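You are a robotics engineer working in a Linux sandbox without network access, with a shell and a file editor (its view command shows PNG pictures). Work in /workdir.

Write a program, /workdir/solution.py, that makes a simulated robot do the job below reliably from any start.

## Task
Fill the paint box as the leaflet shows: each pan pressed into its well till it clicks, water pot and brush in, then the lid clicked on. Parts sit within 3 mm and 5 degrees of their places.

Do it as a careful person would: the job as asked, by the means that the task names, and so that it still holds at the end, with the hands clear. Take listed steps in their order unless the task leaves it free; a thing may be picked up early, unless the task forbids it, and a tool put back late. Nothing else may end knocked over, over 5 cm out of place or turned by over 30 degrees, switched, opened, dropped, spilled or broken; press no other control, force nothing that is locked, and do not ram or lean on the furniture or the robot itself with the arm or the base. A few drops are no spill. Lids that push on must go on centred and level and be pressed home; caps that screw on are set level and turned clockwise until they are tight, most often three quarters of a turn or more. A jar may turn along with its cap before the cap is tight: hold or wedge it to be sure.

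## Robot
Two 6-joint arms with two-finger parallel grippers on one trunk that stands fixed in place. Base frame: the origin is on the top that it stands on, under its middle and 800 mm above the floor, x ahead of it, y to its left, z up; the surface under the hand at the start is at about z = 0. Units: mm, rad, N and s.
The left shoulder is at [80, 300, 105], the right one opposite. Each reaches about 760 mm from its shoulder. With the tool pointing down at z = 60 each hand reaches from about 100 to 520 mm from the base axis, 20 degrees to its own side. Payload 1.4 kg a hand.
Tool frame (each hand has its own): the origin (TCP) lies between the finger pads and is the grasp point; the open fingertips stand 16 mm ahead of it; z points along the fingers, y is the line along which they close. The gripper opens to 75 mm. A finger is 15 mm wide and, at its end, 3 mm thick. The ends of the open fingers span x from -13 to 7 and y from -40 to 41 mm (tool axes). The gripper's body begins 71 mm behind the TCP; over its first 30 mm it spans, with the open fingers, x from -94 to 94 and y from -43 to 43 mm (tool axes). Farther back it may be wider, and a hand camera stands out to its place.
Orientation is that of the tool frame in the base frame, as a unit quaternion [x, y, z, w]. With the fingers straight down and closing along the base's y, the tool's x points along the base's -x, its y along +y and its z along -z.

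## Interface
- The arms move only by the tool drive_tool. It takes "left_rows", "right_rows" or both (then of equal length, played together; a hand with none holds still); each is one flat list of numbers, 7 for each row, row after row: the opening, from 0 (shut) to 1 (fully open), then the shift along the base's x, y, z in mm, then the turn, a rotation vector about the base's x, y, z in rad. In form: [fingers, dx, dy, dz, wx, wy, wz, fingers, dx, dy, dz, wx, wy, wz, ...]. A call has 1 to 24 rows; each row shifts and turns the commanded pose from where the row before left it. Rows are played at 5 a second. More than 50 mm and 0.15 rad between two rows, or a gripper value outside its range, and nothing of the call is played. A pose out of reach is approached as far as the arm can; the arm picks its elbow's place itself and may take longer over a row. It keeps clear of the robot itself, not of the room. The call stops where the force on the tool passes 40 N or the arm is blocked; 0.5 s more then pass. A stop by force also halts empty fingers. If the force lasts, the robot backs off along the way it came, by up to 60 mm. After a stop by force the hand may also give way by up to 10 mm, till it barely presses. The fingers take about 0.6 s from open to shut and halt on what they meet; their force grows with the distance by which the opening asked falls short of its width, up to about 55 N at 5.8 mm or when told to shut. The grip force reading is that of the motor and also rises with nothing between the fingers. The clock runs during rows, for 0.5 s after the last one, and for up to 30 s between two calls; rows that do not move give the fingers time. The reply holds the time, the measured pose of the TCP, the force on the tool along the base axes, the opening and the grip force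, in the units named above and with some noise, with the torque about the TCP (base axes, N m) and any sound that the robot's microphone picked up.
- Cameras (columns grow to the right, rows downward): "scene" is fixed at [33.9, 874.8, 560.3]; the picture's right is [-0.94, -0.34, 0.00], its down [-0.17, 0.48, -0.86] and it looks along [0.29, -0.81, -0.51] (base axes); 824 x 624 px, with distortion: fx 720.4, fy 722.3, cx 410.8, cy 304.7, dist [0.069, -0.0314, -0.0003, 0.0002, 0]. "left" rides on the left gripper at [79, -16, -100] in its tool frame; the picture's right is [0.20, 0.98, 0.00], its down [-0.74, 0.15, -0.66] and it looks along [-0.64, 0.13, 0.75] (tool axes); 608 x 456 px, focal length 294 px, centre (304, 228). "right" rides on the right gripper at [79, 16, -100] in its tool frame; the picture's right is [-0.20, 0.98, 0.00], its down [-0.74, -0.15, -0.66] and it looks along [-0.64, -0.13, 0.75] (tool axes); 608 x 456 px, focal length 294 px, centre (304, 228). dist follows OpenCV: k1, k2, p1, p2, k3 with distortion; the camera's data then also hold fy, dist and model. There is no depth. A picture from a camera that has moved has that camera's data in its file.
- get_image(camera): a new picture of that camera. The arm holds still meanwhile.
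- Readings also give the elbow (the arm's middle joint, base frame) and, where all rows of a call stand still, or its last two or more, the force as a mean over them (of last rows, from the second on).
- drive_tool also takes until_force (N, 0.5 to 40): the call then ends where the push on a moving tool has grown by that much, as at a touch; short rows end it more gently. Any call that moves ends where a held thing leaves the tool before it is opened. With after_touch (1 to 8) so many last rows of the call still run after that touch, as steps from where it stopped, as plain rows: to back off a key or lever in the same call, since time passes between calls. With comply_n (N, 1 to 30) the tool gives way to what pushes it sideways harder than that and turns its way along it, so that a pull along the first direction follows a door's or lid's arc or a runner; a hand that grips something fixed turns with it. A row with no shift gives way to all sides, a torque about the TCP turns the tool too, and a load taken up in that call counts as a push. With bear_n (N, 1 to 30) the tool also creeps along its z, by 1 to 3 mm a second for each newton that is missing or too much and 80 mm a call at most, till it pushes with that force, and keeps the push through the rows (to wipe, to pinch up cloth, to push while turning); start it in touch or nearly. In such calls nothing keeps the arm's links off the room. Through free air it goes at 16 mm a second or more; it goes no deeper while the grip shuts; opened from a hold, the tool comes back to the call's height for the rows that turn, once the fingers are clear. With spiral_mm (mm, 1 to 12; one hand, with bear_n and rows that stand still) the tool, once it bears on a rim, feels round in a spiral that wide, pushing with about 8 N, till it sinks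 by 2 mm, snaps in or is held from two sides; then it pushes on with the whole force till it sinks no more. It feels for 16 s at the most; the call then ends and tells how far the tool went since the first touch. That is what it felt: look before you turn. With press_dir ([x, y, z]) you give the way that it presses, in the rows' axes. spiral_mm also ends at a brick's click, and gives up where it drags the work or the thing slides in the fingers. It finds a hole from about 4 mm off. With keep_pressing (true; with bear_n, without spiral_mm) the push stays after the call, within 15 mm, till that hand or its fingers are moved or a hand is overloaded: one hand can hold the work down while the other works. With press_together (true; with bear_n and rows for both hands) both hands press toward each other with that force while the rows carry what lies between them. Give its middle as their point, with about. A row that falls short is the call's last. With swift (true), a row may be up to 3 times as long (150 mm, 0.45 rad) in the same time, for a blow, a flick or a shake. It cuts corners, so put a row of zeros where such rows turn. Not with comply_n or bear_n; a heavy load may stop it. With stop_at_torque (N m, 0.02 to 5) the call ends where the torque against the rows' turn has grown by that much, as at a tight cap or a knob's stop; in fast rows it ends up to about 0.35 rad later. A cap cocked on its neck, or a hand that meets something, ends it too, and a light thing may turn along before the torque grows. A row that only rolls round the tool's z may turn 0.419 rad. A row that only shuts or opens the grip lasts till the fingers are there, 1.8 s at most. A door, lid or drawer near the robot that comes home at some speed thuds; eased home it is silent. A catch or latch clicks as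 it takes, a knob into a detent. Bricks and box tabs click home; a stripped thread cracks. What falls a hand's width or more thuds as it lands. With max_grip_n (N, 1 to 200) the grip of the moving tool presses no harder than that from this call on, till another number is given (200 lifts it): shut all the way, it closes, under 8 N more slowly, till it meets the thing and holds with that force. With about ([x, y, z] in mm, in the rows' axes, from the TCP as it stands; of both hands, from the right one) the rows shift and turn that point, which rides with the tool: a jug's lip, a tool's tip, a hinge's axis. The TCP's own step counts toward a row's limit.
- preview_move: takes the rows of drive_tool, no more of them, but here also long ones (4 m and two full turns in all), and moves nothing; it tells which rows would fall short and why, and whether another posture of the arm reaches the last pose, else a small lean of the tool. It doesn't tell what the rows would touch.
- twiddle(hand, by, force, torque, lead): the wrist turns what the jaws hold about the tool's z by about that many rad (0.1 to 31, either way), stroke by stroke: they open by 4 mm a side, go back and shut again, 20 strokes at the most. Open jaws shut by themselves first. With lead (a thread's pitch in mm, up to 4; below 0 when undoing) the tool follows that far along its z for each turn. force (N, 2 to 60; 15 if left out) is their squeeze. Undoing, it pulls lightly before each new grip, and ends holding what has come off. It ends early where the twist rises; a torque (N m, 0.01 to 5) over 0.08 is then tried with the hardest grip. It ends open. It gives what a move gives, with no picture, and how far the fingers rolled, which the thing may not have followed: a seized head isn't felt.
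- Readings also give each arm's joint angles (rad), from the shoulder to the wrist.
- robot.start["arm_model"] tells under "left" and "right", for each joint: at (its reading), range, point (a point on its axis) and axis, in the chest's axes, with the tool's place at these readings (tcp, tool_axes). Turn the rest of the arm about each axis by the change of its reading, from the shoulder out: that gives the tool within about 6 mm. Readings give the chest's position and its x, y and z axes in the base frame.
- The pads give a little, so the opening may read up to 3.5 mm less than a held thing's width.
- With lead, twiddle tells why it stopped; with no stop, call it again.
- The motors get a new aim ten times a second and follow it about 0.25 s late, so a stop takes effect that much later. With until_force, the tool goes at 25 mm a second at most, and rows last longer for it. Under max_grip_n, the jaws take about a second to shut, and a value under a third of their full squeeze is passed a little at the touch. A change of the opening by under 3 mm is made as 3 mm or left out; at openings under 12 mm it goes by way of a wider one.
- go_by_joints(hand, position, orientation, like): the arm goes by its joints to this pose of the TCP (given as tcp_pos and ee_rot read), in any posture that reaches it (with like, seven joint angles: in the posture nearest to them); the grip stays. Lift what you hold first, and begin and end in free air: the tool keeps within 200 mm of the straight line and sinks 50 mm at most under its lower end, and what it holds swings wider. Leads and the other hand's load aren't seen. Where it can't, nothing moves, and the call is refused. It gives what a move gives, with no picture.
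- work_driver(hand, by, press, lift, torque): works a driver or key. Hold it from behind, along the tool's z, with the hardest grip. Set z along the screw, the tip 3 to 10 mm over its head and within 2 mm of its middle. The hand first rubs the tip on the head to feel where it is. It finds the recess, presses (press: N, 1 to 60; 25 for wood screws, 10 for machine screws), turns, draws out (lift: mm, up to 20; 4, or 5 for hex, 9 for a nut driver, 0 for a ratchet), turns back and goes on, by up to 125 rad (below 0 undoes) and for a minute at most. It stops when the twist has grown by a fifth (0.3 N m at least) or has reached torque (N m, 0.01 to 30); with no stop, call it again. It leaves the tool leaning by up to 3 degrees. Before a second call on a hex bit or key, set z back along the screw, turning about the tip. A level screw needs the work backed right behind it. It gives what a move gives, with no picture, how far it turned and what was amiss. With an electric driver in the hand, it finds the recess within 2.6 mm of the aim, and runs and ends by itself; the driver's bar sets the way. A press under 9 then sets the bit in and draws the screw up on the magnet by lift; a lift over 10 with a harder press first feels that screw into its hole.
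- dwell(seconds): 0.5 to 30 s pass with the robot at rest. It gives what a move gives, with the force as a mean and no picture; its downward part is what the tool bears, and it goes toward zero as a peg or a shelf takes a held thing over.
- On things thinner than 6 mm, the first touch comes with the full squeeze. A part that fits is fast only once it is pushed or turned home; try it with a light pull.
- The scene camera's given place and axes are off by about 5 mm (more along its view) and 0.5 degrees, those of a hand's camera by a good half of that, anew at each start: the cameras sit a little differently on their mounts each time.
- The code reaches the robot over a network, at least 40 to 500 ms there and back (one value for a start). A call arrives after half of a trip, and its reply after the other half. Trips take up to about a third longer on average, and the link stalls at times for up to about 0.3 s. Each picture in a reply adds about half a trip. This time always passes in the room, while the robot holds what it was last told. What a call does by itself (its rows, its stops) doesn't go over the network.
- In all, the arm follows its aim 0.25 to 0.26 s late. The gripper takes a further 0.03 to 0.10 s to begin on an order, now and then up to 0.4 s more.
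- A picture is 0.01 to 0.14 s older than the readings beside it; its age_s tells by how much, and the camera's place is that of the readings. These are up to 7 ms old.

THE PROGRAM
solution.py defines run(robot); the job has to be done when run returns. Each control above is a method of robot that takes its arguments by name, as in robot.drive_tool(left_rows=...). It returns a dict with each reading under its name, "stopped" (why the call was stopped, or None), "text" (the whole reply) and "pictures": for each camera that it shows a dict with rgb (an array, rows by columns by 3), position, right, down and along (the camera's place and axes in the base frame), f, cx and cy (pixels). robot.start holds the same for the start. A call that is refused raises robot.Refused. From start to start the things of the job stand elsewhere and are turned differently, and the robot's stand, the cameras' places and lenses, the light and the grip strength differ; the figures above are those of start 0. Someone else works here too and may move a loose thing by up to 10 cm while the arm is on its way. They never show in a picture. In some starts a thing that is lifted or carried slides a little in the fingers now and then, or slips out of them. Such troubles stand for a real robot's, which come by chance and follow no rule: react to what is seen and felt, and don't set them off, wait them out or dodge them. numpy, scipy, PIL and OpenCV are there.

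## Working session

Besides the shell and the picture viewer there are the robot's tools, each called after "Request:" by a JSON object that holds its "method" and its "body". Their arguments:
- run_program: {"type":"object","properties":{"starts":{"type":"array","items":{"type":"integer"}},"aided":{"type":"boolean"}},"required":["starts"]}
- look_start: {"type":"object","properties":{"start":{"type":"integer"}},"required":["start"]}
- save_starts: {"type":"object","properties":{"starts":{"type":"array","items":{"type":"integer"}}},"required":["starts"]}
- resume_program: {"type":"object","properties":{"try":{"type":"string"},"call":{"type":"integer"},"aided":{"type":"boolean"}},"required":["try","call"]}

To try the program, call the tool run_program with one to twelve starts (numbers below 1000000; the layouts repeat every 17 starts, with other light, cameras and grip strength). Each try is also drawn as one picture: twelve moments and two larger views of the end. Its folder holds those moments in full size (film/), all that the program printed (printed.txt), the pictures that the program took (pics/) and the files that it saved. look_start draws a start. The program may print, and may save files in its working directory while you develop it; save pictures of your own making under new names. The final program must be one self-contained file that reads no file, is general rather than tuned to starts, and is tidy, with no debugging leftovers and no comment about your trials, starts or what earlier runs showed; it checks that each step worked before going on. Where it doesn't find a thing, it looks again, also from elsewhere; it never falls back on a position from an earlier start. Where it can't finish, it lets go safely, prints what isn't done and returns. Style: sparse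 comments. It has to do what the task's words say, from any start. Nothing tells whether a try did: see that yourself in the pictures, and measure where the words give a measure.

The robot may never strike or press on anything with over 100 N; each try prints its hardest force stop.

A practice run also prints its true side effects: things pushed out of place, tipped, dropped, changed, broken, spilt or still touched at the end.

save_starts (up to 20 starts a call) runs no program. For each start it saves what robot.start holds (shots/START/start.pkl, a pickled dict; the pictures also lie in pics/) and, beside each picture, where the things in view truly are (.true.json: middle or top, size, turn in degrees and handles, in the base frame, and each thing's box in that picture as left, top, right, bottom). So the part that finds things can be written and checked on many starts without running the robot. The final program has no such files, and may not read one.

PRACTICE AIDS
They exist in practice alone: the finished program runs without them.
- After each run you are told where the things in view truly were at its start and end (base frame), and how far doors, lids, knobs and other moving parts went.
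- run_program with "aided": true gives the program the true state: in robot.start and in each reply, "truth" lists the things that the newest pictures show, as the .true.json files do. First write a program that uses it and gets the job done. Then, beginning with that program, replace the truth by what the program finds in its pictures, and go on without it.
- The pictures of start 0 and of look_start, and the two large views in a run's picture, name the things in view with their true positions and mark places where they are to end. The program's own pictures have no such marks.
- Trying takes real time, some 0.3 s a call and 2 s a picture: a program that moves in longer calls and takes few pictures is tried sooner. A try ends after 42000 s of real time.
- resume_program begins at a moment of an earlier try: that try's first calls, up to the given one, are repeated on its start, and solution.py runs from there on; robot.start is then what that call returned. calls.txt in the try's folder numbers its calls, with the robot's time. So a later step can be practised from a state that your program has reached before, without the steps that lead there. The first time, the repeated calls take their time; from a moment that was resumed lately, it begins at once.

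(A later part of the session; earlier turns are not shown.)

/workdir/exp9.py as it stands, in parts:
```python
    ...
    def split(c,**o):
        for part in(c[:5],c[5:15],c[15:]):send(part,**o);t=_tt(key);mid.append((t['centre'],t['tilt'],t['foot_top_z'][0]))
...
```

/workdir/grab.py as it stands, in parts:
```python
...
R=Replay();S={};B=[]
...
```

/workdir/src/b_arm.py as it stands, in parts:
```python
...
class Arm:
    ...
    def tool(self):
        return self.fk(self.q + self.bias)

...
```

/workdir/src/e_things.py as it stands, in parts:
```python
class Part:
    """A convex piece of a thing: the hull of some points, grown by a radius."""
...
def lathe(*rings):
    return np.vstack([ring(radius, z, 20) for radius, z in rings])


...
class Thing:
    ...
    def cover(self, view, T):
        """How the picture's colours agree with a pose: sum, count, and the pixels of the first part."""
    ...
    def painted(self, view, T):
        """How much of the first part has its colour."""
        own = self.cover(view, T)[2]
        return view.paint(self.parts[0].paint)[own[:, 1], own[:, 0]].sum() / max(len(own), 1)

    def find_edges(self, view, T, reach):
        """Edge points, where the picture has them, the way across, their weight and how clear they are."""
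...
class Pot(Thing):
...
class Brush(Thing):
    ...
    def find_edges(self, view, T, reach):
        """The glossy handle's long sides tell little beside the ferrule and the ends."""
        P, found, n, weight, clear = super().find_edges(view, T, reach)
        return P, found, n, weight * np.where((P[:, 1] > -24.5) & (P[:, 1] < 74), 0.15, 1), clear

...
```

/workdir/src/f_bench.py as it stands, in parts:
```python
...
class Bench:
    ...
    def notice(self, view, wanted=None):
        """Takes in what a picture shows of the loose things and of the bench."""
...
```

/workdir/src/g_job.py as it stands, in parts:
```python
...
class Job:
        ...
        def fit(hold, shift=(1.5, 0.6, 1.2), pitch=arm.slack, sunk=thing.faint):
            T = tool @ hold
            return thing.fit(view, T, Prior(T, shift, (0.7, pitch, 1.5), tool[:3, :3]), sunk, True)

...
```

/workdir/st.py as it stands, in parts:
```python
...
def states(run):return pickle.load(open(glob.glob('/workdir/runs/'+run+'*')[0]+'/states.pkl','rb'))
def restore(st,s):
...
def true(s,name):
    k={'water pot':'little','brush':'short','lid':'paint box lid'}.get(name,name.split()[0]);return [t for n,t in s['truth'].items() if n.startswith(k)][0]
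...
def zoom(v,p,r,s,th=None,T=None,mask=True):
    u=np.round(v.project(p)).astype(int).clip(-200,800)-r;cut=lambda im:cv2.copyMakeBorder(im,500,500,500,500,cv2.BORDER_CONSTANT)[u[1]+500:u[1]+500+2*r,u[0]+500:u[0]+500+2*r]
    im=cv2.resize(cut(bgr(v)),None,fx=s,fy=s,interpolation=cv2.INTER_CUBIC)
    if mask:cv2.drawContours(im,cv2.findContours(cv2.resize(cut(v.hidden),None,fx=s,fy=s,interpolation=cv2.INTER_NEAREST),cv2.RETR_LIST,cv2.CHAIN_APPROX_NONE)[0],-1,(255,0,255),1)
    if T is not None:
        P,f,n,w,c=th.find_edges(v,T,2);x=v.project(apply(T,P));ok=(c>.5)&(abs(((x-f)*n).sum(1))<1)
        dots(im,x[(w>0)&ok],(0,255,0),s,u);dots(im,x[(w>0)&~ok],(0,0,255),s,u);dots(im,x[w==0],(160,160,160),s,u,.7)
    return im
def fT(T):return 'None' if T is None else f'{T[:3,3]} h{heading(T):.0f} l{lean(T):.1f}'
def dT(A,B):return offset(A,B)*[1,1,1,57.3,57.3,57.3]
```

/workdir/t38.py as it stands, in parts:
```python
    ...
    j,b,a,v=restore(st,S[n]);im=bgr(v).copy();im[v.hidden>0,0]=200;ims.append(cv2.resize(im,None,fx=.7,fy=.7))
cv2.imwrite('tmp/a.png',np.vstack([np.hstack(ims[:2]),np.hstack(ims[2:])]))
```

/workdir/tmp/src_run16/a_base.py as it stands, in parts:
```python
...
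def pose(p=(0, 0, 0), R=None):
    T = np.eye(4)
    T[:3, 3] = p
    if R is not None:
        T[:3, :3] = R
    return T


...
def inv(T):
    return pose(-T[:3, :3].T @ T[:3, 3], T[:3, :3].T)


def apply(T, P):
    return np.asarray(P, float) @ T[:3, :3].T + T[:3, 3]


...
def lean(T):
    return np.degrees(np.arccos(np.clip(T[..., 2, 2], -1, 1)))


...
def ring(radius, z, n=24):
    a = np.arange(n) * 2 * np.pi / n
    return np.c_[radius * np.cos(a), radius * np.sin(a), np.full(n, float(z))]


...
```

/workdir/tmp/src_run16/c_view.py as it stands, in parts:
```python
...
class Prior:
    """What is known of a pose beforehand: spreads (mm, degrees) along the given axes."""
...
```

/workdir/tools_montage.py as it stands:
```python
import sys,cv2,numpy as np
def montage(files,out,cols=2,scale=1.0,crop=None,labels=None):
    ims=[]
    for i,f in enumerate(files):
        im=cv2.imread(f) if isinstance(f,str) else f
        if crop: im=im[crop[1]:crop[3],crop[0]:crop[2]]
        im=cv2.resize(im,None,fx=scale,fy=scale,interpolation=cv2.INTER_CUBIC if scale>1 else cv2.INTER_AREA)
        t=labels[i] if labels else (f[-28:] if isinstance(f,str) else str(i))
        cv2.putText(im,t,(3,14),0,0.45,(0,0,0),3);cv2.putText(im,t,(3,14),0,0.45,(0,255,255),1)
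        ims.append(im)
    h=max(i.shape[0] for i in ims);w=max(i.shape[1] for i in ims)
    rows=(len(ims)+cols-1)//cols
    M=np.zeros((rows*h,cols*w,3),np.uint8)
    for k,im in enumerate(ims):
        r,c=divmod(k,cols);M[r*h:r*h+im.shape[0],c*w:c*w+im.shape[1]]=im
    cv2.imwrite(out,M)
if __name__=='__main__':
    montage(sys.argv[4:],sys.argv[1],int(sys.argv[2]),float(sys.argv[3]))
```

View /workdir/runs/017_start9/film.png

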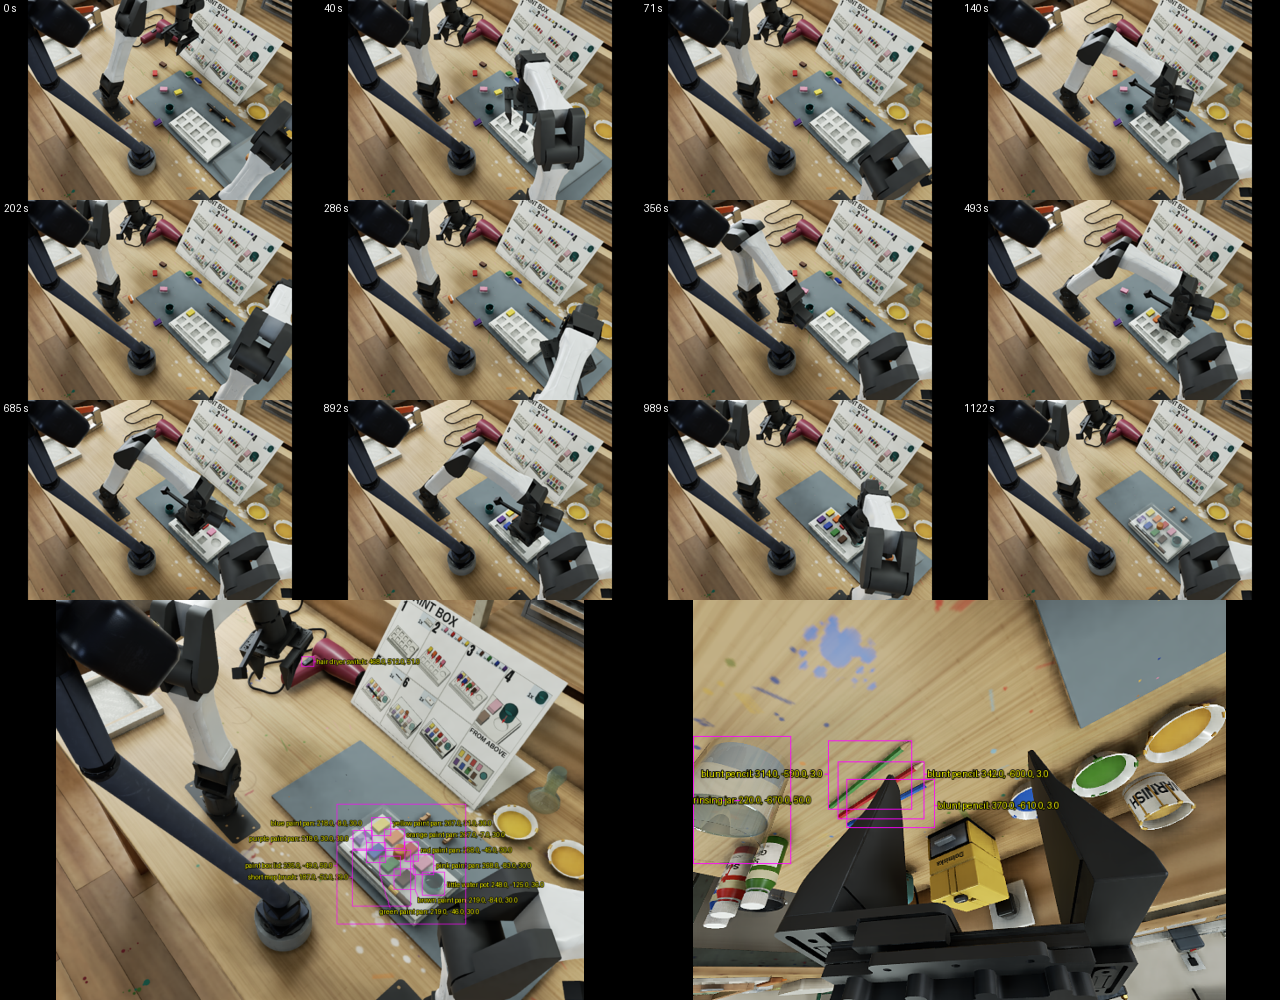

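```bash
cd /workdir; for r in 9 5 1 6; do echo == $r; awk '/FINISH water pot True/{f=1} /FOUND lid/{f=0} f' runs/017_start$r/trace.txt | grep -v -e "   box \["  | cut -c1-190; done
```

```text
== 9
[470 1017s] FINISH water pot True clicked False cpu 126
[472 1021s]   notice [('[373.4 -37.7  22.7] h3 l0', 0.61, 60)]
[472 1021s] FOUND brush [373.4 -37.7  22.7] h3 l0 0.61 true [360.0, -50.0, 23.0] h55.0 l90
[472 1021s] plan right g 43 w 12 pitch 12 picklean 12 seat 0.1s
[474 1027s]   notice [('[371.4 -34.7  22.7] h3 l0', 0.48, 74), ('[371.4 -34.6  22.9] h3 l3', 0.49, 76)]
[480 1038s]  picked gap 11.2 hold-nominal [-0.6  0.  -1.7  0.   0.   0. ]
[480 1038s]  > insert
[482 1041s]   hold [-0.1 -0.6 -1.9 -0.  -0.1  0. ] 0.69 [198.1 -45.7  72.9] h3 l11 true [184.0, -54.0, 70.0] h-90.0 l79
[484 1044s]   hold [ 0.  -0.   0.1 -0.   0.   0. ] 0.71 [200.  -42.8  56.3] h3 l11 true [186.0, -52.0, 54.0] h-88.0 l79
[489 1054s]   entered True [0] [  2.    0.   14.1 -10.9  -0.3  -0.3] true [187.0, -51.0, 40.0] h-90.0 l79
[489 1054s]   at [  2.    0.   14.1 -10.9  -0.3  -0.3] true [187.0, -51.0, 40.0] h-90.0 l79
[492 1059s]  let go true [187.0, -52.0, 29.0] h-90.0 l89
[494 1063s]   misfit [ 0.1 -2.7  0.  -0.   0.   0.6] true [187.0, -52.0, 29.0] h-90.0 l89
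[496 1067s]   misfit [ 0.3 -1.7  0.   0.  -0.   0.2] true [187.0, -52.0, 29.0] h-90.0 l89
[496 1067s] FINISH brush True clicked False cpu 132
[498 1072s]   notice [('[ 296.2 -233.7   22.7] h86 l0', 0.75, 61)]
== 5
[497 1077s] FINISH water pot True clicked False cpu 100
[499 1080s]   notice [('[ 399.8 -148.6   21.8] h-0 l0', 0.54, 62), ('[ 399.7 -148.6   22.1] h-0 l2', 0.52, 61)]
[501 1086s]   notice [('[ 400.7 -145.7   23.7] h0 l0', 0.49, 67), ('[ 400.9 -145.6   22.6] h0 l2', 0.48, 65), ('[ 400.9 -145.6   23.2] h0 l5', 0.48, 65)]
[503 1093s]   notice [('[ 401.8 -148.2   21.9] h-1 l0', 0.64, 47)]
[505 1098s]   notice [('[ 400.1 -146.3   21.4] h0 l0', 0.55, 62), ('[ 400.3 -146.4   21.2] h0 l2', 0.58, 64)]
[505 1098s] FOUND brush [ 400.3 -146.4   21.2] h0 l2 0.58 true [410.0, -150.0, 23.0] h60.0 l90
[505 1098s] plan right g 43 w 12 pitch 12 picklean 13 seat 0.1s
[507 1104s]   notice [('[ 399.7 -144.2   23.3] h0 l0', 0.43, 78), ('[ 399.8 -144.2   23.4] h0 l2', 0.41, 75)]
[513 1115s]  picked gap 11.4 hold-nominal [-1.5  0.  -4.   0.   0.   0. ]
[513 1115s]  > insert
[515 1119s]   hold [ 1.1 -0.4 -1.7 -0.1 -0.1  0.2] 0.66 [ 227.6 -149.1   72.4] h-0 l11 true [238.0, -155.0, 70.0] h-96.0 l78
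[518 1122s]   hold [ 0.1  0.1  0.2  0.1 -0.1 -0.1] 0.69 [ 228.3 -146.5   53.5] h0 l11 true [239.0, -152.0, 51.0] h-92.0 l78
[522 1132s]   entered True [0] [  2.9   3.3  14.5 -10.8   0.1   0.5] true [241.0, -146.0, 40.0] h-92.0 l79
[522 1132s]   at [  2.9   3.3  14.5 -10.8   0.1   0.5] true [241.0, -146.0, 40.0] h-92.0 l79
[525 1137s]  let go true [240.0, -148.0, 28.0] h-4.0 l90
[527 1141s]   misfit [ 0.3  1.1  0.   0.   0.  -0.1] true [240.0, -148.0, 28.0] h-4.0 l90
[529 1146s]   misfit [ 1.   1.4  0.  -0.   0.   0.2] true [240.0, -148.0, 28.0] h-4.0 l90
[529 1146s] FINISH brush True clicked False cpu 109
[531 1152s]   notice [('[ 349.1 -350.    23. ] h99 l0', 0.81, 71), ('[ 545.9 -409.2   28.3] h13 l7', 0.24, 22)]
== 1
[381 804s] FINISH water pot True clicked False cpu 89
[383 808s]   notice [('[413.2 -58.2  21.5] h-1 l0', 0.4, 53), ('[413.3 -58.2  21.3] h-1 l1', 0.4, 53)]
[385 813s]   notice [('[414.  -56.8  24.1] h-1 l0', 0.38, 43), ('[414.  -56.9  24.4] h-1 l0', 0.38, 43), ('[414.6 -55.7  21.4] h-1 l2', 0.38, 42), ('[414.5 -55.9  22. ] h-1 l2', 0.39, 43)]
[387 820s]   notice [('[414.4 -57.2  22.8] h-2 l0', 0.57, 47), ('[414.3 -57.3  22.9] h-2 l3', 0.58, 49), ('[414.3 -57.3  22.9] h-2 l4', 0.58, 49), ('[414.4 -57.4  22.7] h-1 l1', 0.57, 46), (
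[389 825s]   notice [('[412.1 -56.6  21.6] h-1 l0', 0.47, 58), ('[412.2 -56.6  21.3] h-1 l1', 0.47, 57), ('[412.  -56.6  21.8] h-1 l5', 0.47, 58), ('[412.  -56.6  21.8] h-1 l5', 0.47, 58), (
[391 830s]   notice [('[411.5 -56.9  21.5] h-1 l0', 0.38, 53), ('[411.6 -56.6  20.7] h-1 l4', 0.4, 55), ('[411.6 -56.7  20.6] h-1 l4', 0.39, 54), ('[411.6 -56.6  20.7] h-1 l8', 0.39, 54), ('
[406 869s] survey left
[422 908s] survey right
[424 914s]   notice [('[411.8 -58.1  21. ] h-1 l0', 0.51, 46), ('[411.8 -58.1  21. ] h-1 l0', 0.52, 47), ('[411.8 -58.2  21. ] h-1 l1', 0.52, 47)]
[424 914s] FOUND brush [411.8 -58.2  21. ] h-1 l1 0.52 true [410.0, -50.0, 23.0] h55.0 l90
[424 914s] plan right g 43 w 12 pitch 12 picklean 13 seat 0.1s
[426 921s]   notice [('[411.4 -55.1  22.7] h-1 l0', 0.41, 73), ('[412.4 -52.9  18.1] h-1 l4', 0.36, 62)]
[432 932s]  picked gap 11.2 hold-nominal [-1.7  0.  -1.3  0.   0.   0. ]
[432 932s]  > insert
[434 935s]   hold [ 1.1 -0.5 -2.2 -0.1 -0.1  0.2] 0.73 [241.1 -57.8  71.4] h-1 l11 true [240.0, -53.0, 70.0] h-89.0 l78
[437 939s]   hold [-0.1  0.2  0.  -0.   0.  -0.1] 0.69 [239.5 -56.4  54.2] h-1 l11 true [239.0, -52.0, 52.0] h-89.0 l78
[442 950s]   entered True [0] [ -0.4   2.6  13.8 -10.9   0.3  -0.3] true [238.0, -46.0, 40.0] h-89.0 l79
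[442 950s]   at [ -0.4   2.6  13.8 -10.9   0.3  -0.3] true [238.0, -46.0, 40.0] h-89.0 l79
[445 954s]  let go true [238.0, -49.0, 28.0] h-4.0 l90
[448 960s]   misfit [-0.   0.3  0.   0.  -0.   0.1] true [238.0, -49.0, 28.0] h-4.0 l90
[450 965s]   misfit [ 0.4  0.6  0.   0.  -0.  -0.1] true [238.0, -49.0, 28.0] h-4.0 l90
[450 965s] FINISH brush True clicked False cpu 108
[453 972s]   notice [('[ 322.4 -339.1   25.3] h103 l1', 0.8, 68)]
== 6
[439 956s] FINISH water pot True clicked False cpu 79
[443 969s]   notice [('[405.5  55.9  20.5] h1 l0', 0.43, 38), ('[399.9  56.2  20.4] h-1 l4', 0.24, 22)]
[445 974s]   notice [('[406.7  55.1  20.9] h2 l0', 0.33, 41), ('[407.   55.1  20.1] h2 l3', 0.33, 41)]
[447 981s]   notice [('[407.6  49.6  14.5] h1 l0', 0.29, 26), ('[407.   52.3  19.1] h1 l1', 0.27, 25), ('[406.9  52.1  19. ] h1 l3', 0.28, 25)]
[449 987s]   notice [('[404.9  54.7  20.3] h2 l0', 0.38, 34), ('[407.9  52.6  15. ] h-0 l3', 0.39, 34), ('[407.4  52.9  16.1] h0 l2', 0.38, 34), ('[407.1  53.2  16.5] h-0 l5', 0.38, 33)]
[451 992s]   notice [('[404.6  55.5  19.7] h2 l0', 0.38, 53), ('[404.8  55.5  19.3] h2 l2', 0.39, 55), ('[404.8  55.6  19.2] h2 l3', 0.39, 54), ('[405.2  55.4  18.1] h2 l0', 0.38, 52), ('[40
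[463 1020s] survey left
[479 1061s] survey right
[484 1079s]   notice [('[404.6  54.3  20.2] h1 l0', 0.4, 39), ('[404.5  54.4  21. ] h1 l2', 0.41, 39), ('[404.6  54.3  20.6] h1 l1', 0.41, 40), ('[404.6  54.4  20.9] h1 l3', 0.4, 40)]
[486 1085s]   notice [('[407.2  55.6  21.1] h2 l0', 0.3, 31), ('[407.2  55.6  21.1] h2 l2', 0.3, 31), ('[407.1  55.6  21.2] h2 l2', 0.29, 30), ('[407.1  55.6  21.2] h2 l1', 0.3, 31), ('[407.
[488 1090s]   notice [('[406.4  55.   19.1] h2 l0', 0.35, 41), ('[406.5  54.9  19. ] h2 l2', 0.36, 41), ('[406.5  55.   19.2] h2 l1', 0.36, 42), ('[406.4  55.   19.3] h2 l1', 0.35, 41), ('[4
[490 1096s]   notice [('[406.4  52.5  18.6] h1 l0', 0.35, 30), ('[406.5  51.9  17.9] h1 l1', 0.36, 28), ('[406.4  51.9  17.9] h1 l1', 0.36, 28), ('[406.3  52.7  19.2] h1 l1', 0.34, 28), ('[4
[492 1102s]   notice [('[405.   54.5  20.1] h2 l0', 0.45, 37), ('[405.   54.5  20.1] h2 l3', 0.46, 37), ('[405.   54.5  20.2] h2 l1', 0.45, 37), ('[405.   54.5  20.2] h2 l2', 0.45, 37), ('[4
[492 1102s] FOUND brush [405.   54.5  20.1] h2 l3 0.46 true [410.0, 50.0, 23.0] h53.0 l90
[492 1102s] plan left g 53 w 12 pitch 6 picklean 7 seat 0.8s
[494 1108s]   notice [('[403.7  52.8  20.9] h1 l0', 0.51, 47), ('[403.6  52.9  21.6] h1 l5', 0.52, 48)]
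[499 1119s]  picked gap 11.4 hold-nominal [-0.2  0.   0.4  0.   0.   0. ]
[499 1119s]  > insert
[501 1123s]   hold [ 0.1  0.5 -0.6  0.  -0.8  0.1] 0.64 [231.   49.4  72.7] h1 l12 true [237.0, 51.0, 71.0] h-102.0 l78
[503 1126s]   hold [ 0.  -0.1 -0.1 -0.  -0.   0.1] 0.58 [230.2  49.   55. ] h1 l11 true [236.0, 50.0, 54.0] h-105.0 l78
[508 1137s]   entered True [0] [  0.5   2.   13.5 -10.7  -0.3  -0.8] true [237.0, 52.0, 41.0] h-102.0 l78
[508 1137s]   at [  0.5   2.   13.5 -10.7  -0.3  -0.8] true [237.0, 52.0, 41.0] h-102.0 l78
[511 1142s]  let go true [237.0, 50.0, 28.0] h-4.0 l90
[513 1144s]   misfit [-0.1  0.5  0.  -0.   0.   0.2] true [237.0, 50.0, 28.0] h-4.0 l90
[515 1149s]   misfit [-0.   0.6  0.   0.  -0.  -0.1] true [237.0, 50.0, 28.0] h-4.0 l90
[515 1149s] FINISH brush True clicked False cpu 103
[518 1158s]   notice [('[ 297.7 -229.7   20.9] h113 l3', 0.83, 67)]
```

```bash
cd /workdir; awk '/FINISH brown pan True/{f=1} /FINISH water pot True/{f=0} f' runs/017_start6/trace.txt | grep -v -e "   box \["  | cut -c1-170; (python grab.py 017_start6; python grab.py 017_start1) 2>&1 | tail -4
```

```text
[341 745s] FINISH brown pan True clicked True cpu 64
[343 750s]   notice [('[289.2 208.8  21.5] h3 l0', 0.81, 71)]
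[343 750s] FOUND water pot [289.2 208.8  21.5] h3 l0 0.81 true [296.0, 206.0, 23.0] h177.0 l0
[343 750s] plan left g 105 w 36 pitch 0 picklean 0 seat 0.2s
[345 756s]   notice [('[288.  208.5  22.1] h3 l0', 0.73, 72)]
[351 768s]  picked gap 35.1 hold-nominal [ 0.8  0.  -0.9  0.   0.   0. ]
[351 768s]  > insert
[354 777s]   hold [ 1.8  0.8  0.1  0.3 -0.9 -0.1] 0.67 [292.9 -22.6  75.3] h-149 l17 true [297.0, -20.0, 75.0] h25.0 l16
[357 782s]   hold [-0.9  0.   0.8  0.7 -2.2  0.6] 0.73 [293.7 -27.4  50. ] h-149 l18 true [298.0, -23.0, 50.0] h25.0 l15
[362 796s]   entered True [3] [ 0.1  1.6  1.5  0.3  0.5 -0.1] true [297.0, -25.0, 39.0] h25.0 l3
[362 796s]   at [ 0.1  1.6  1.5  0.3  0.5 -0.1] true [297.0, -25.0, 39.0] h25.0 l3
[365 800s]  let go true [297.0, -25.0, 37.0] h25.0 l7
[367 804s]   misfit [-0.2 -1.1  1.5  4.5 -0.5 -0.6] true [297.0, -25.0, 37.0] h25.0 l7
[369 809s]   misfit [-0.7 -0.1  3.1  4.8 -0.5 -0.7] true [297.0, -25.0, 37.0] h25.0 l7
[371 812s]   misfit [-0.2 -0.9  1.6  4.8 -0.  -0. ] true [297.0, -25.0, 37.0] h25.0 l7
[371 812s] FINISH water pot False clicked False cpu 68
[373 815s]   notice [('[292.1 -27.9  35.2] h1 l0', 0.6, 52)]
[373 815s] FOUND water pot [292.1 -27.9  35.2] h1 l0 0.6 true [297.0, -25.0, 37.0] h25.0 l7
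[375 820s]   misfit [-0.3 -0.6  2.   5.7 -0.7 -0.8] true [297.0, -25.0, 37.0] h25.0 l7
[377 825s]   misfit [-0.9 -0.2  3.3  4.8  0.2 -0. ] true [297.0, -25.0, 37.0] h25.0 l7
[379 829s]   misfit [-0.  -1.1  1.4  4.6 -0.3  0.3] true [297.0, -25.0, 37.0] h25.0 l7
[379 829s] FINISH water pot False clicked False cpu 70
[379 829s] plan left g 315 w 36 pitch 0 picklean 0 seat 0.2s
[381 832s]   notice [('[291.6 -28.4  35.3] h-2 l0', 0.56, 52), ('[291.5 -27.2  36.3] h1 l5', 0.78, 69)]
[387 844s]  picked gap 35.1 hold-nominal [-2.   0.  -0.7  0.   0.   0. ]
[387 844s]  > insert
[389 847s]   hold [ 0.9  0.8 -3.4 -0.3 -1.2  0.1] 0.71 [291.7 -21.2  76.2] h2 l17 true [296.0, -20.0, 73.0] h23.0 l13
[392 852s]   hold [-0.1 -0.1  0.1  0.3 -0.3 -0. ] 0.7 [292.2 -25.6  53.7] h3 l17 true [297.0, -24.0, 52.0] h23.0 l13
[396 864s]   entered True [3] [-0.4  1.1  4.2 -0.3  0.5 -0.4] true [297.0, -24.0, 39.0] h22.0 l4
[396 864s]   at [-0.4  1.1  4.2 -0.3  0.5 -0.4] true [297.0, -24.0, 39.0] h22.0 l4
[399 869s]  let go true [297.0, -25.0, 37.0] h22.0 l7
[401 872s]   misfit [-0.1 -1.3  1.4  4.8  0.1 -0.9] true [297.0, -25.0, 37.0] h22.0 l7
[403 877s]   misfit [-1.  -0.   3.4  5.3  1.3  0.2] true [297.0, -25.0, 37.0] h22.0 l7
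[405 881s]   misfit [ 0.1 -1.1  1.5  4.9  0.6  0.7] true [297.0, -25.0, 37.0] h22.0 l7
[405 881s] FINISH water pot False clicked False cpu 74
[407 884s]   notice [('[291.6 -26.7  36. ] h-8 l0', 0.62, 54)]
[407 884s] FOUND water pot [291.6 -26.7  36. ] h-8 l0 0.62 true [297.0, -25.0, 37.0] h22.0 l7
[409 889s]   misfit [-0.2 -0.8  1.9  5.9  0.3 -0.7] true [297.0, -25.0, 37.0] h22.0 l7
[411 894s]   misfit [-1.2 -0.1  3.8  4.9  1.6 -0.8] true [297.0, -25.0, 37.0] h22.0 l7
[413 898s]   misfit [-0.  -1.   1.4  5.1  1.  -0. ] true [297.0, -25.0, 37.0] h22.0 l7
[413 898s] FINISH water pot False clicked False cpu 76
[413 898s] plan right g 315 w 36 pitch 0 picklean 0 seat 0.2s
[416 909s]   notice [('[289.2 -22.8  35.9] h-10 l0', 0.51, 50), ('[290.  -22.3  37.4] h-8 l6', 0.69, 62)]
[422 921s]  picked gap 35.4 hold-nominal [-0.9  0.  -0.5  0.   0.   0. ]
[422 921s]  > insert
[424 924s]   hold [ 0.7 -0.4  0.1  0.8 -0.6 -0. ] 0.72 [291.3 -26.3  74. ] h1 l15 true [299.0, -29.0, 74.0] h32.0 l13
[427 928s]   hold [ 0.4  0.4 -0.3 -0.6  0.4 -0.1] 0.69 [291.4 -22.5  48.5] h1 l16 true [298.0, -26.0, 47.0] h32.0 l14
[432 942s]   entered True [4] [-2.   1.2  1.7  0.5  0.7  0.3] true [297.0, -25.0, 36.0] h31.0 l1
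[432 942s]   at [-2.   1.2  1.7  0.5  0.7  0.3] true [297.0, -25.0, 36.0] h31.0 l1
[435 947s]  let go true [297.0, -25.0, 36.0] h33.0 l0
[437 951s]   misfit [-0.6  0.4  3.5  0.7 -2.8  0.5] true [297.0, -25.0, 36.0] h33.0 l0
[439 956s]   misfit [-0.4 -0.3  0.6 -0.6 -0.9 -0.7] true [297.0, -25.0, 36.0] h33.0 l0
The paint box is filled and shut.
131 states
The paint box is filled and shut.
108 states
```

```bash
cd /workdir; cat > t40.py <<'EOF'
from st import *
ims=[]
for run,ns in (('017_start6',(443,445,447,451,486,494)),('017_start1',(383,385,391))):
  st,S=states(run)
  for n in ns:
    j,b,a,v=restore(st,S[n]);th=b.named['brush'];b.notice(v,th)
    s=max([s for s in th.leads if s.eye is v.eye],key=lambda s:s.edges)
    total,count,own=th.cover(v,s.T);P,f,nn,w,c=th.find_edges(v,s.T,2)
    print(run,n,fT(s.T),round(s.mark,2),round(s.edges),'colour',round(total/count,2),'painted',round(th.painted(v,s.T),2),'shown',round((w>0).mean(),2),'wsum',round(w.sum()),'clear',round((w*c).sum()/w.sum(),2))
    im=zoom(v,apply(s.T,(0,-5,0)),140,1.5,th,s.T);cv2.putText(im,str(n),(3,14),0,.5,(255,255,255));ims.append(im)
cv2.imwrite('tmp/a.png',np.vstack([np.hstack(ims[i:i+3]) for i in (0,3,6)]))
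EOF
python t40.py
```

```text
017_start6 443 [405.5  55.9  20.5] h1 l0.0 0.43 38 colour 0.27 painted 0.61 shown 0.94 wsum 66 clear 1.0
017_start6 445 [407.   55.1  20.1] h2 l2.8 0.33 41 colour 0.08 painted 0.84 shown 1.0 wsum 78 clear 1.0
017_start6 447 [407.6  49.6  14.5] h1 l0.0 0.29 26 colour 0.06 painted 0.42 shown 1.0 wsum 59 clear 0.93
017_start6 451 [404.8  55.6  19.2] h2 l3.1 0.39 54 colour 0.18 painted 0.86 shown 0.97 wsum 97 clear 1.0
017_start6 486 [407.1  55.6  21.2] h2 l1.4 0.3 31 colour 0.04 painted 0.59 shown 1.0 wsum 62 clear 1.0
017_start6 494 [403.6  52.9  21.6] h1 l5.2 0.52 48 colour 0.5 painted 0.53 shown 1.0 wsum 79 clear 0.97
017_start1 383 [413.2 -58.2  21.5] h-1 l0.1 0.4 53 colour 0.19 painted 0.88 shown 0.95 wsum 93 clear 1.0
017_start1 385 [414.  -56.8  24.1] h-1 l0.1 0.38 43 colour 0.18 painted 0.74 shown 0.93 wsum 78 clear 0.99
017_start1 391 [411.5 -57.2  22.7] h-1 l0.5 0.4 56 colour 0.18 painted 0.85 shown 0.95 wsum 98 clear 0.99
```

View /workdir/tmp/a.png

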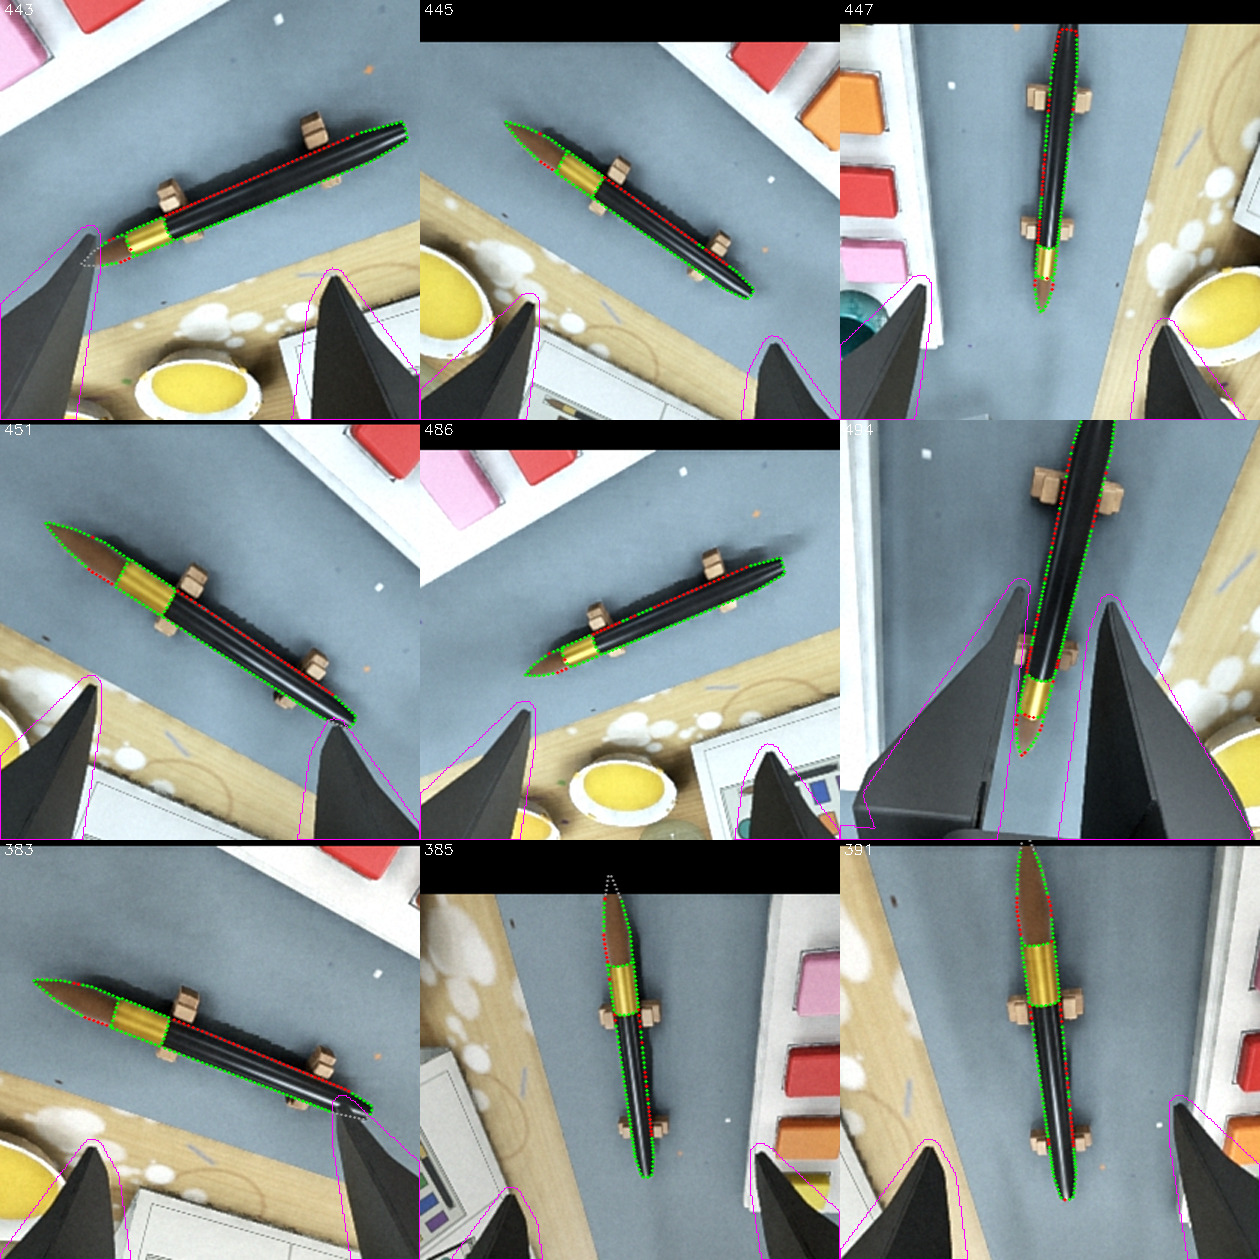

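```bash
cd /workdir; cat > t41.py <<'EOF'
from st import *
ims=[]
for run,ns in (('017_start6',(354,357,389,392,424,427)),):
  st,S=states(run)
  for i,n in enumerate(ns):
    j,b,a,v=restore(st,S[n]);th=a.load
    if i%2==0:nom=a.hold
    T0=a.tool@nom
    for pitch in (.05,.4,3):
      s=th.fit(v,T0,Prior(T0,(1.5,.6,1.2),(.7,pitch,1.5),a.tool[:3,:3]),shaded=True)
      print(n,pitch,dT(nom,inv(a.tool)@s.T),round(s.mark,2),round(s.edges),fT(s.T),true(S[n],th.name)['centre'],true(S[n],th.name)['tilt'])
      if pitch==.4:im=zoom(v,s.T[:3,3],100,2.1,th,s.T);cv2.putText(im,str(n),(3,14),0,.5,(255,255,255));ims.append(im)
cv2.imwrite('tmp/a.png',np.vstack([np.hstack(ims[i:i+3]) for i in (0,3)]))
EOF
python t41.py; grep -h -B3 "entered" runs/017_start{9,5,1}/trace.txt | grep -B3 "entered.* 3[5-9].0\] h.* l[0-9]$" | grep -v "box \[" | cut -c1-150
```

```text
354 0.05 [ 1.3  0.8  0.5  0.  -0.   0.1] 0.54 43 [293.2 -23.   75.1] h-149 l15.9 [297.0, -20.0, 75.0] 16
354 0.4 [ 1.8  0.8  0.1  0.3 -0.9 -0.1] 0.66 53 [292.9 -22.6  75.3] h-149 l16.6 [297.0, -20.0, 75.0] 16
354 3 [ 2.3  0.8 -2.   0.2 -3.6  0.1] 0.69 55 [292.3 -21.7  77.2] h-149 l19.3 [297.0, -20.0, 75.0] 16
357 0.05 [ 0.7 -0.  -0.7 -0.2 -0.   0.1] 0.44 33 [292.8 -27.7  51.4] h-149 l15.3 [298.0, -23.0, 50.0] 15
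357 0.4 [ 1.2  0.1 -1.3 -0.3 -0.1  0.1] 0.46 35 [292.6 -27.   51.9] h-149 l15.4 [298.0, -23.0, 50.0] 15
357 3 [ 2.1  0.7 -1.9  0.5 -4.1 -0. ] 0.67 53 [292.5 -25.9  52.3] h-149 l19.1 [298.0, -23.0, 50.0] 15
389 0.05 [-0.1  0.9 -1.2 -0.1 -0.   0.2] 0.7 52 [292.7 -22.3  74.3] h2 l15.4 [296.0, -20.0, 73.0] 13
389 0.4 [-0.1  0.9 -1.2 -0.1 -0.   0.2] 0.7 52 [292.7 -22.4  74.3] h2 l15.4 [296.0, -20.0, 73.0] 13
389 3 [ 0.8  0.8 -3.3 -0.2 -1.3  0.1] 0.71 54 [291.7 -21.2  76.2] h2 l16.7 [296.0, -20.0, 73.0] 13
392 0.05 [-0.3  0.8 -0.9  0.1 -0.   0.1] 0.66 49 [293.3 -26.8  51.7] h2 l15.1 [297.0, -24.0, 52.0] 13
392 0.4 [-0.4  0.8 -0.9  0.1 -0.1  0. ] 0.66 49 [293.3 -26.9  51.7] h2 l15.2 [297.0, -24.0, 52.0] 13
392 3 [ 0.7  0.7 -3.3  0.  -1.5  0.1] 0.7 53 [292.2 -25.6  53.7] h3 l16.6 [297.0, -24.0, 52.0] 13
424 0.05 [ 1.  -0.3 -0.2  0.7 -0.  -0.1] 0.69 50 [291.2 -26.   74.2] h1 l15.1 [299.0, -29.0, 74.0] 13
424 0.4 [ 0.9 -0.4 -0.1  0.8 -0.3 -0.1] 0.71 52 [291.3 -26.2  74.1] h1 l15.2 [299.0, -29.0, 74.0] 13
424 3 [ 0.7 -0.4  0.1  0.8 -0.6 -0. ] 0.72 53 [291.3 -26.3  74. ] h1 l15.3 [299.0, -29.0, 74.0] 13
427 0.05 [ 1.2 -0.  -0.3  0.2 -0.  -0.1] 0.68 50 [291.3 -22.4  48.5] h1 l15.7 [298.0, -26.0, 47.0] 14
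427 0.4 [ 1.1 -0.  -0.3  0.2 -0.1 -0. ] 0.68 51 [291.3 -22.4  48.5] h1 l15.8 [298.0, -26.0, 47.0] 14
427 3 [ 1.1 -0.  -0.3  0.3 -0.2 -0.1] 0.68 51 [291.3 -22.5  48.5] h1 l15.8 [298.0, -26.0, 47.0] 14
[459 990s]   hold [-0.3  0.1  0.3 -0.2 -0.1  0. ] 0.69 [ 263.2 -115.3   50.3] h124 l16 true [248.0, -127.0, 51.0] h29.0 l15
[463 1003s]   entered True [6] [-0.5 -0.5  0.7 -0.2 -0.   0.2] true [248.0, -125.0, 36.0] h31.0 l0
--
[485 1049s]   hold [-1.4 -0.1  1.2 -0.2 -2.  -0.1] 0.73 [ 288.3 -224.8   48.3] h-150 l17 true [300.0, -226.0, 49.0] h88.0 l15
[490 1063s]   entered True [3] [-1.7 -0.4 -2.  -0.4  0.6  0.4] true [300.0, -224.0, 36.0] h89.0 l3
--
[369 778s]   hold [-0.2 -0.2  0.2  0.4 -0.1  0.1] 0.7 [ 302.6 -132.6   53.6] h147 l16 true [301.0, -127.0, 50.0] h-169.0 l15
[374 791s]   entered True [4] [-1.3  0.4  2.6  0.5  0.4 -0.1] true [299.0, -125.0, 36.0] h-169.0 l1
```

View /workdir/tmp/a.png

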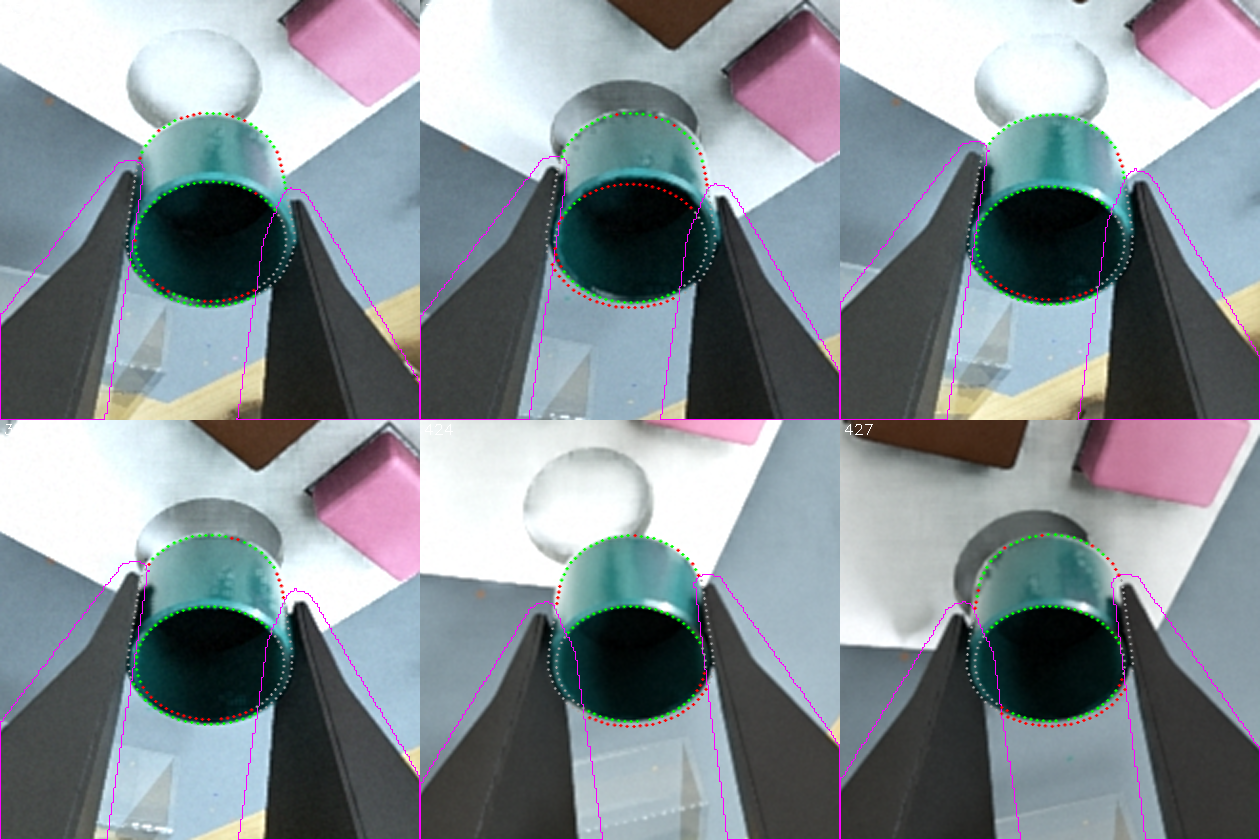

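```bash
cd /workdir; (python grab.py 017_start9 & python grab.py 017_start5; wait) | tail -2; cat > t42.py <<'EOF'
from st import *
data=[];free=[]
for run in ('017_start6','017_start1','017_start9','017_start5','014_start0','014_start15','014_start16','013'):
  st,S=states(run);prev=None
  for n,s in S.items():
    if s['load']=='water pot':
        if prev!='water pot':nom=s['hold'];ok=last['truth'] and true(last,'water pot')['tilt']==0
        if ok:data.append((run,n,st,s,nom))
    prev=s['load'];last=s
  del S
print(len(data))
for c,cz,top,cr in ((0,0,12.7,16),(1,1,12.7,16),(1.5,1.5,12.7,16),(2,2,12.7,16),(3,3,12.7,16),(1.5,4,12.7,16),(1.5,1.5,12.2,16),(1.5,1.5,12.7,15.7),(1.5,1.5,12.7,16.3)):
    Pot.parts=(Part('teal',lathe((17.2-c,-12.7),(17.2,-12.7+cz),(17.2,top)),.7),);Pot.creases=Part('black',ring(cr,13.2,40));R=[]
    for run,n,st,s,nom in data:
        j,b,a,v=restore(st,s);th=a.load;T0=a.tool@nom;row=[]
        for pitch in (3,.2):
            f=max((th.fit(v,T0@pose((0,0,dz)),Prior(T0,(1.5,.6,1.2),(.7,pitch,1.5),a.tool[:3,:3]),shaded=True) for dz in(0,1.5)),key=lambda s:s.edges);row+=[*dT(nom,inv(a.tool)@f.T)[[0,2,4]],f.mark*100]
        R.append(row)
    print(c,cz,top,cr,np.mean(R,0),np.std(R,0))
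EOF
python t42.py
```

```text
The paint box is filled and shut.
120 states
25
0 0 12.7 16 [ 0.8 -1.8 -0.  71.5  1.2 -1.6 -0.1 56.7] [ 1.1  1.4  4.6  5.3  1.   1.2  0.1 10.7]
1 1 12.7 16 [ 1.2 -1.9  0.5 69.7  1.4 -1.8 -0.1 57.9] [ 1.   1.3  4.4  6.9  0.9  1.3  0.1 13.2]
1.5 1.5 12.7 16 [ 1.4 -2.   0.7 68.5  1.5 -1.7 -0.1 59.6] [ 1.   1.2  4.1  8.   0.9  1.2  0.1 13.7]
2 2 12.7 16 [ 1.6 -2.2  0.5 66.8  1.7 -1.9 -0.1 60.7] [ 1.   1.2  3.4  9.4  1.   1.2  0.1 14.4]
3 3 12.7 16 [ 1.8 -2.3  0.2 63.4  2.  -2.1 -0.  60.7] [ 0.8  1.3  3.  11.4  1.   1.   0.1 16.3]
1.5 4 12.7 16 [ 2.  -2.4  1.2 66.5  2.  -2.2  0.  59.6] [ 1.   1.2  3.7 11.5  1.1  0.9  0.1 17. ]
1.5 1.5 12.2 16 [ 1.3 -1.7  0.2 74.2  1.3 -1.2 -0.1 64. ] [ 1.   1.6  3.1 11.6  1.   1.6  0.1 14.7]
1.5 1.5 12.7 15.7 [ 1.4 -2.   0.3 68.2  1.6 -1.9 -0.1 54.6] [ 1.1  1.1  4.7  6.1  1.2  1.1  0.1 13.6]
1.5 1.5 12.7 16.3 [ 0.9 -1.   0.9 72.   0.9 -0.8 -0.  66.5] [ 0.9  1.5  2.2 12.8  1.1  1.4  0.1 16.5]
```

```bash
cd /workdir; cat > t43.py <<'EOF'
exec(open('t42.py').read().split('for c,cz')[0])
ims=[]
for run,n,st,s,nom in data:
    out=''
    for c,cz,top,cr,r in ((0,0,12.7,16,.7),(1,1,12.2,16.3,.7),(1,1,12.4,16.4,.7)):
        Pot.parts=(Part('teal',lathe((17.2-c,-12.7),(17.2,-12.7+cz),(17.2,top)),r),);Pot.creases=Part('black',ring(cr,13.2,40))
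        j,b,a,v=restore(st,s);th=a.load;T0=a.tool@nom
        f=max((th.fit(v,T0@pose((0,0,dz)),Prior(T0,(1.5,.6,1.2),(.7,3,1.5),a.tool[:3,:3]),shaded=True) for dz in(0,1.5)),key=lambda s:s.edges);out+=f' | {dT(nom,inv(a.tool)@f.T)[[0,2,4]]} {f.mark:.2f} l{lean(f.T):.0f}'
    print(run,n,out,'true',true(s,'water pot')['tilt'],'nom',round(lean(T0)))
    im=zoom(v,f.T[:3,3],75,1.7,th,f.T,False);cv2.putText(im,run[-4:]+' '+str(n),(3,14),0,.5,(0,0,255));ims.append(im)
cv2.imwrite('tmp/a.png',np.vstack([np.hstack(ims[i:i+5]) for i in range(0,25,5)]))
EOF
python t43.py
```

```text
25
017_start6 354  | [ 2.3 -2.  -3.6] 0.69 l19 | [ 1.9 -0.5 -1.6] 0.83 l17 | [ 1.7 -0.2 -1.2] 0.83 l17 true 16 nom 16
017_start6 357  | [ 2.1 -1.9 -4.1] 0.67 l19 | [ 1.5 -0.3 -2. ] 0.79 l17 | [ 1.4  0.1 -1.6] 0.78 l17 true 15 nom 15
017_start1 324  | [ 0.4 -0.1 -1.7] 0.80 l2 | [ 1.2 -1.4 -0.8] 0.83 l1 | [ 1.  -1.1 -0.5] 0.84 l1 true 1 nom 1
017_start1 348  | [ 1.3 -2.4 -2.4] 0.77 l3 | [ 0.9 -0.8 -0.3] 0.91 l1 | [ 0.7 -0.5  0.1] 0.90 l0 true 1 nom 1
017_start1 366  | [ 0.4  1.6 -2.8] 0.74 l18 | [-0.1  3.3 -0.6] 0.86 l17 | [-0.3  3.5 -0.2] 0.85 l16 true 16 nom 16
017_start1 369  | [ 1.5  0.5 -1.6] 0.72 l16 | [0.9 2.2 0.5] 0.82 l15 | [0.8 2.5 0.9] 0.84 l15 true 15 nom 15
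017_start9 456  | [ 2.5 -1.2 -2.5] 0.66 l18 | [ 2.4 -0.6 -0.9] 0.83 l17 | [ 2.3 -0.3 -0.5] 0.80 l16 true 16 nom 16
017_start9 459  | [ 1.9 -0.  -2. ] 0.74 l17 | [ 2.6 -1.1 -1.1] 0.78 l16 | [ 2.5 -0.9 -0.7] 0.77 l16 true 15 nom 15
017_start5 482  | [ 0.2 -0.7 -2.5] 0.74 l18 | [ 1.1 -2.1 -1.5] 0.85 l18 | [ 0.9 -1.7 -1.2] 0.85 l17 true 16 nom 16
017_start5 485  | [-0.3 -0.3 -2.7] 0.72 l17 | [ 0.7 -1.8 -1.9] 0.86 l17 | [ 0.5 -1.5 -1.5] 0.86 l16 true 15 nom 15
014_start15 886  | [ 2.3 -2.8 -2.7] 0.68 l13 | [ 1.5 -0.8 -0.9] 0.82 l15 | [ 1.4 -0.6 -0.4] 0.84 l15 true 15 nom 16
014_start15 890  | [ 1.5 -1.9 -3.3] 0.66 l16 | [ 1.  -0.2 -1.2] 0.85 l18 | [ 0.8  0.2 -0.8] 0.86 l18 true 18 nom 19
014_start15 894  | [ 1.7 -1.9 -2.9] 0.64 l17 | [ 1.2 -0.2 -0.8] 0.81 l19 | [ 1.   0.1 -0.5] 0.81 l19 true 18 nom 19
014_start16 482  | [-0.1 -3.9 -2.5] 0.66 l14 | [-0.5 -2.2 -0.4] 0.82 l16 | [-0.7 -2.   0. ] 0.82 l16 true 17 nom 16
014_start16 486  | [-0.  -2.3 -0. ] 0.68 l16 | [ 0.8 -3.6  1. ] 0.84 l17 | [ 0.7 -3.3  1.4] 0.86 l18 true 18 nom 17
014_start16 490  | [ 0.1 -2.5  0.1] 0.69 l16 | [ 0.9 -3.6  1.2] 0.87 l17 | [ 0.7 -3.3  1.5] 0.87 l17 true 17 nom 16
014_start16 502  | [ 0.1 -3.8  3.3] 0.70 l18 | [-0.  -2.8  5.4] 0.82 l19 | [-0.2 -2.5  5.8] 0.82 l19 true 20 nom 15
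014_start16 504  | [-0.5 -3.2  2.8] 0.71 l16 | [-0.4 -2.4  5. ] 0.87 l18 | [-0.6 -2.   5.3] 0.87 l18 true 19 nom 15
014_start16 508  | [ 0.4 -4.1  3.7] 0.69 l17 | [-0.5 -2.3  5. ] 0.71 l18 | [-0.6 -2.1  5.4] 0.71 l18 true 19 nom 15
014_start16 520  | [-1.  -1.5 11.2] 0.84 l16 | [ 0.2 -3.3 11.8] 0.91 l16 | [ 0.1 -2.7  9. ] 0.63 l15 true 16 nom 15
014_start16 522  | [-1.2 -1.3 11.1] 0.83 l16 | [ 0.1 -2.1  2.2] 0.43 l18 | [ 0.  -1.9  2.4] 0.44 l18 true 16 nom 19
014_start16 526  | [-0.1 -2.7 11.5] 0.77 l15 | [-0.1 -1.6 -0.9] 0.37 l20 | [-0.2 -1.4 -1. ] 0.36 l20 true 16 nom 19
013 450  | [ 2.8 -4.3 -3.2] 0.69 l13 | [ 2.2 -2.4 -1. ] 0.86 l14 | [ 2.1 -2.1 -0.6] 0.87 l15 true 15 nom 15
013 454  | [ 1.7 -1.4 -1.5] 0.69 l16 | [ 2.1 -2.3 -0.9] 0.82 l16 | [ 2.  -2.  -0.6] 0.83 l16 true 17 nom 17
013 458  | [ 1.2 -0.9 -2. ] 0.68 l17 | [ 2.  -2.2 -0.9] 0.85 l18 | [ 1.9 -1.9 -0.6] 0.86 l18 true 18 nom 19
```

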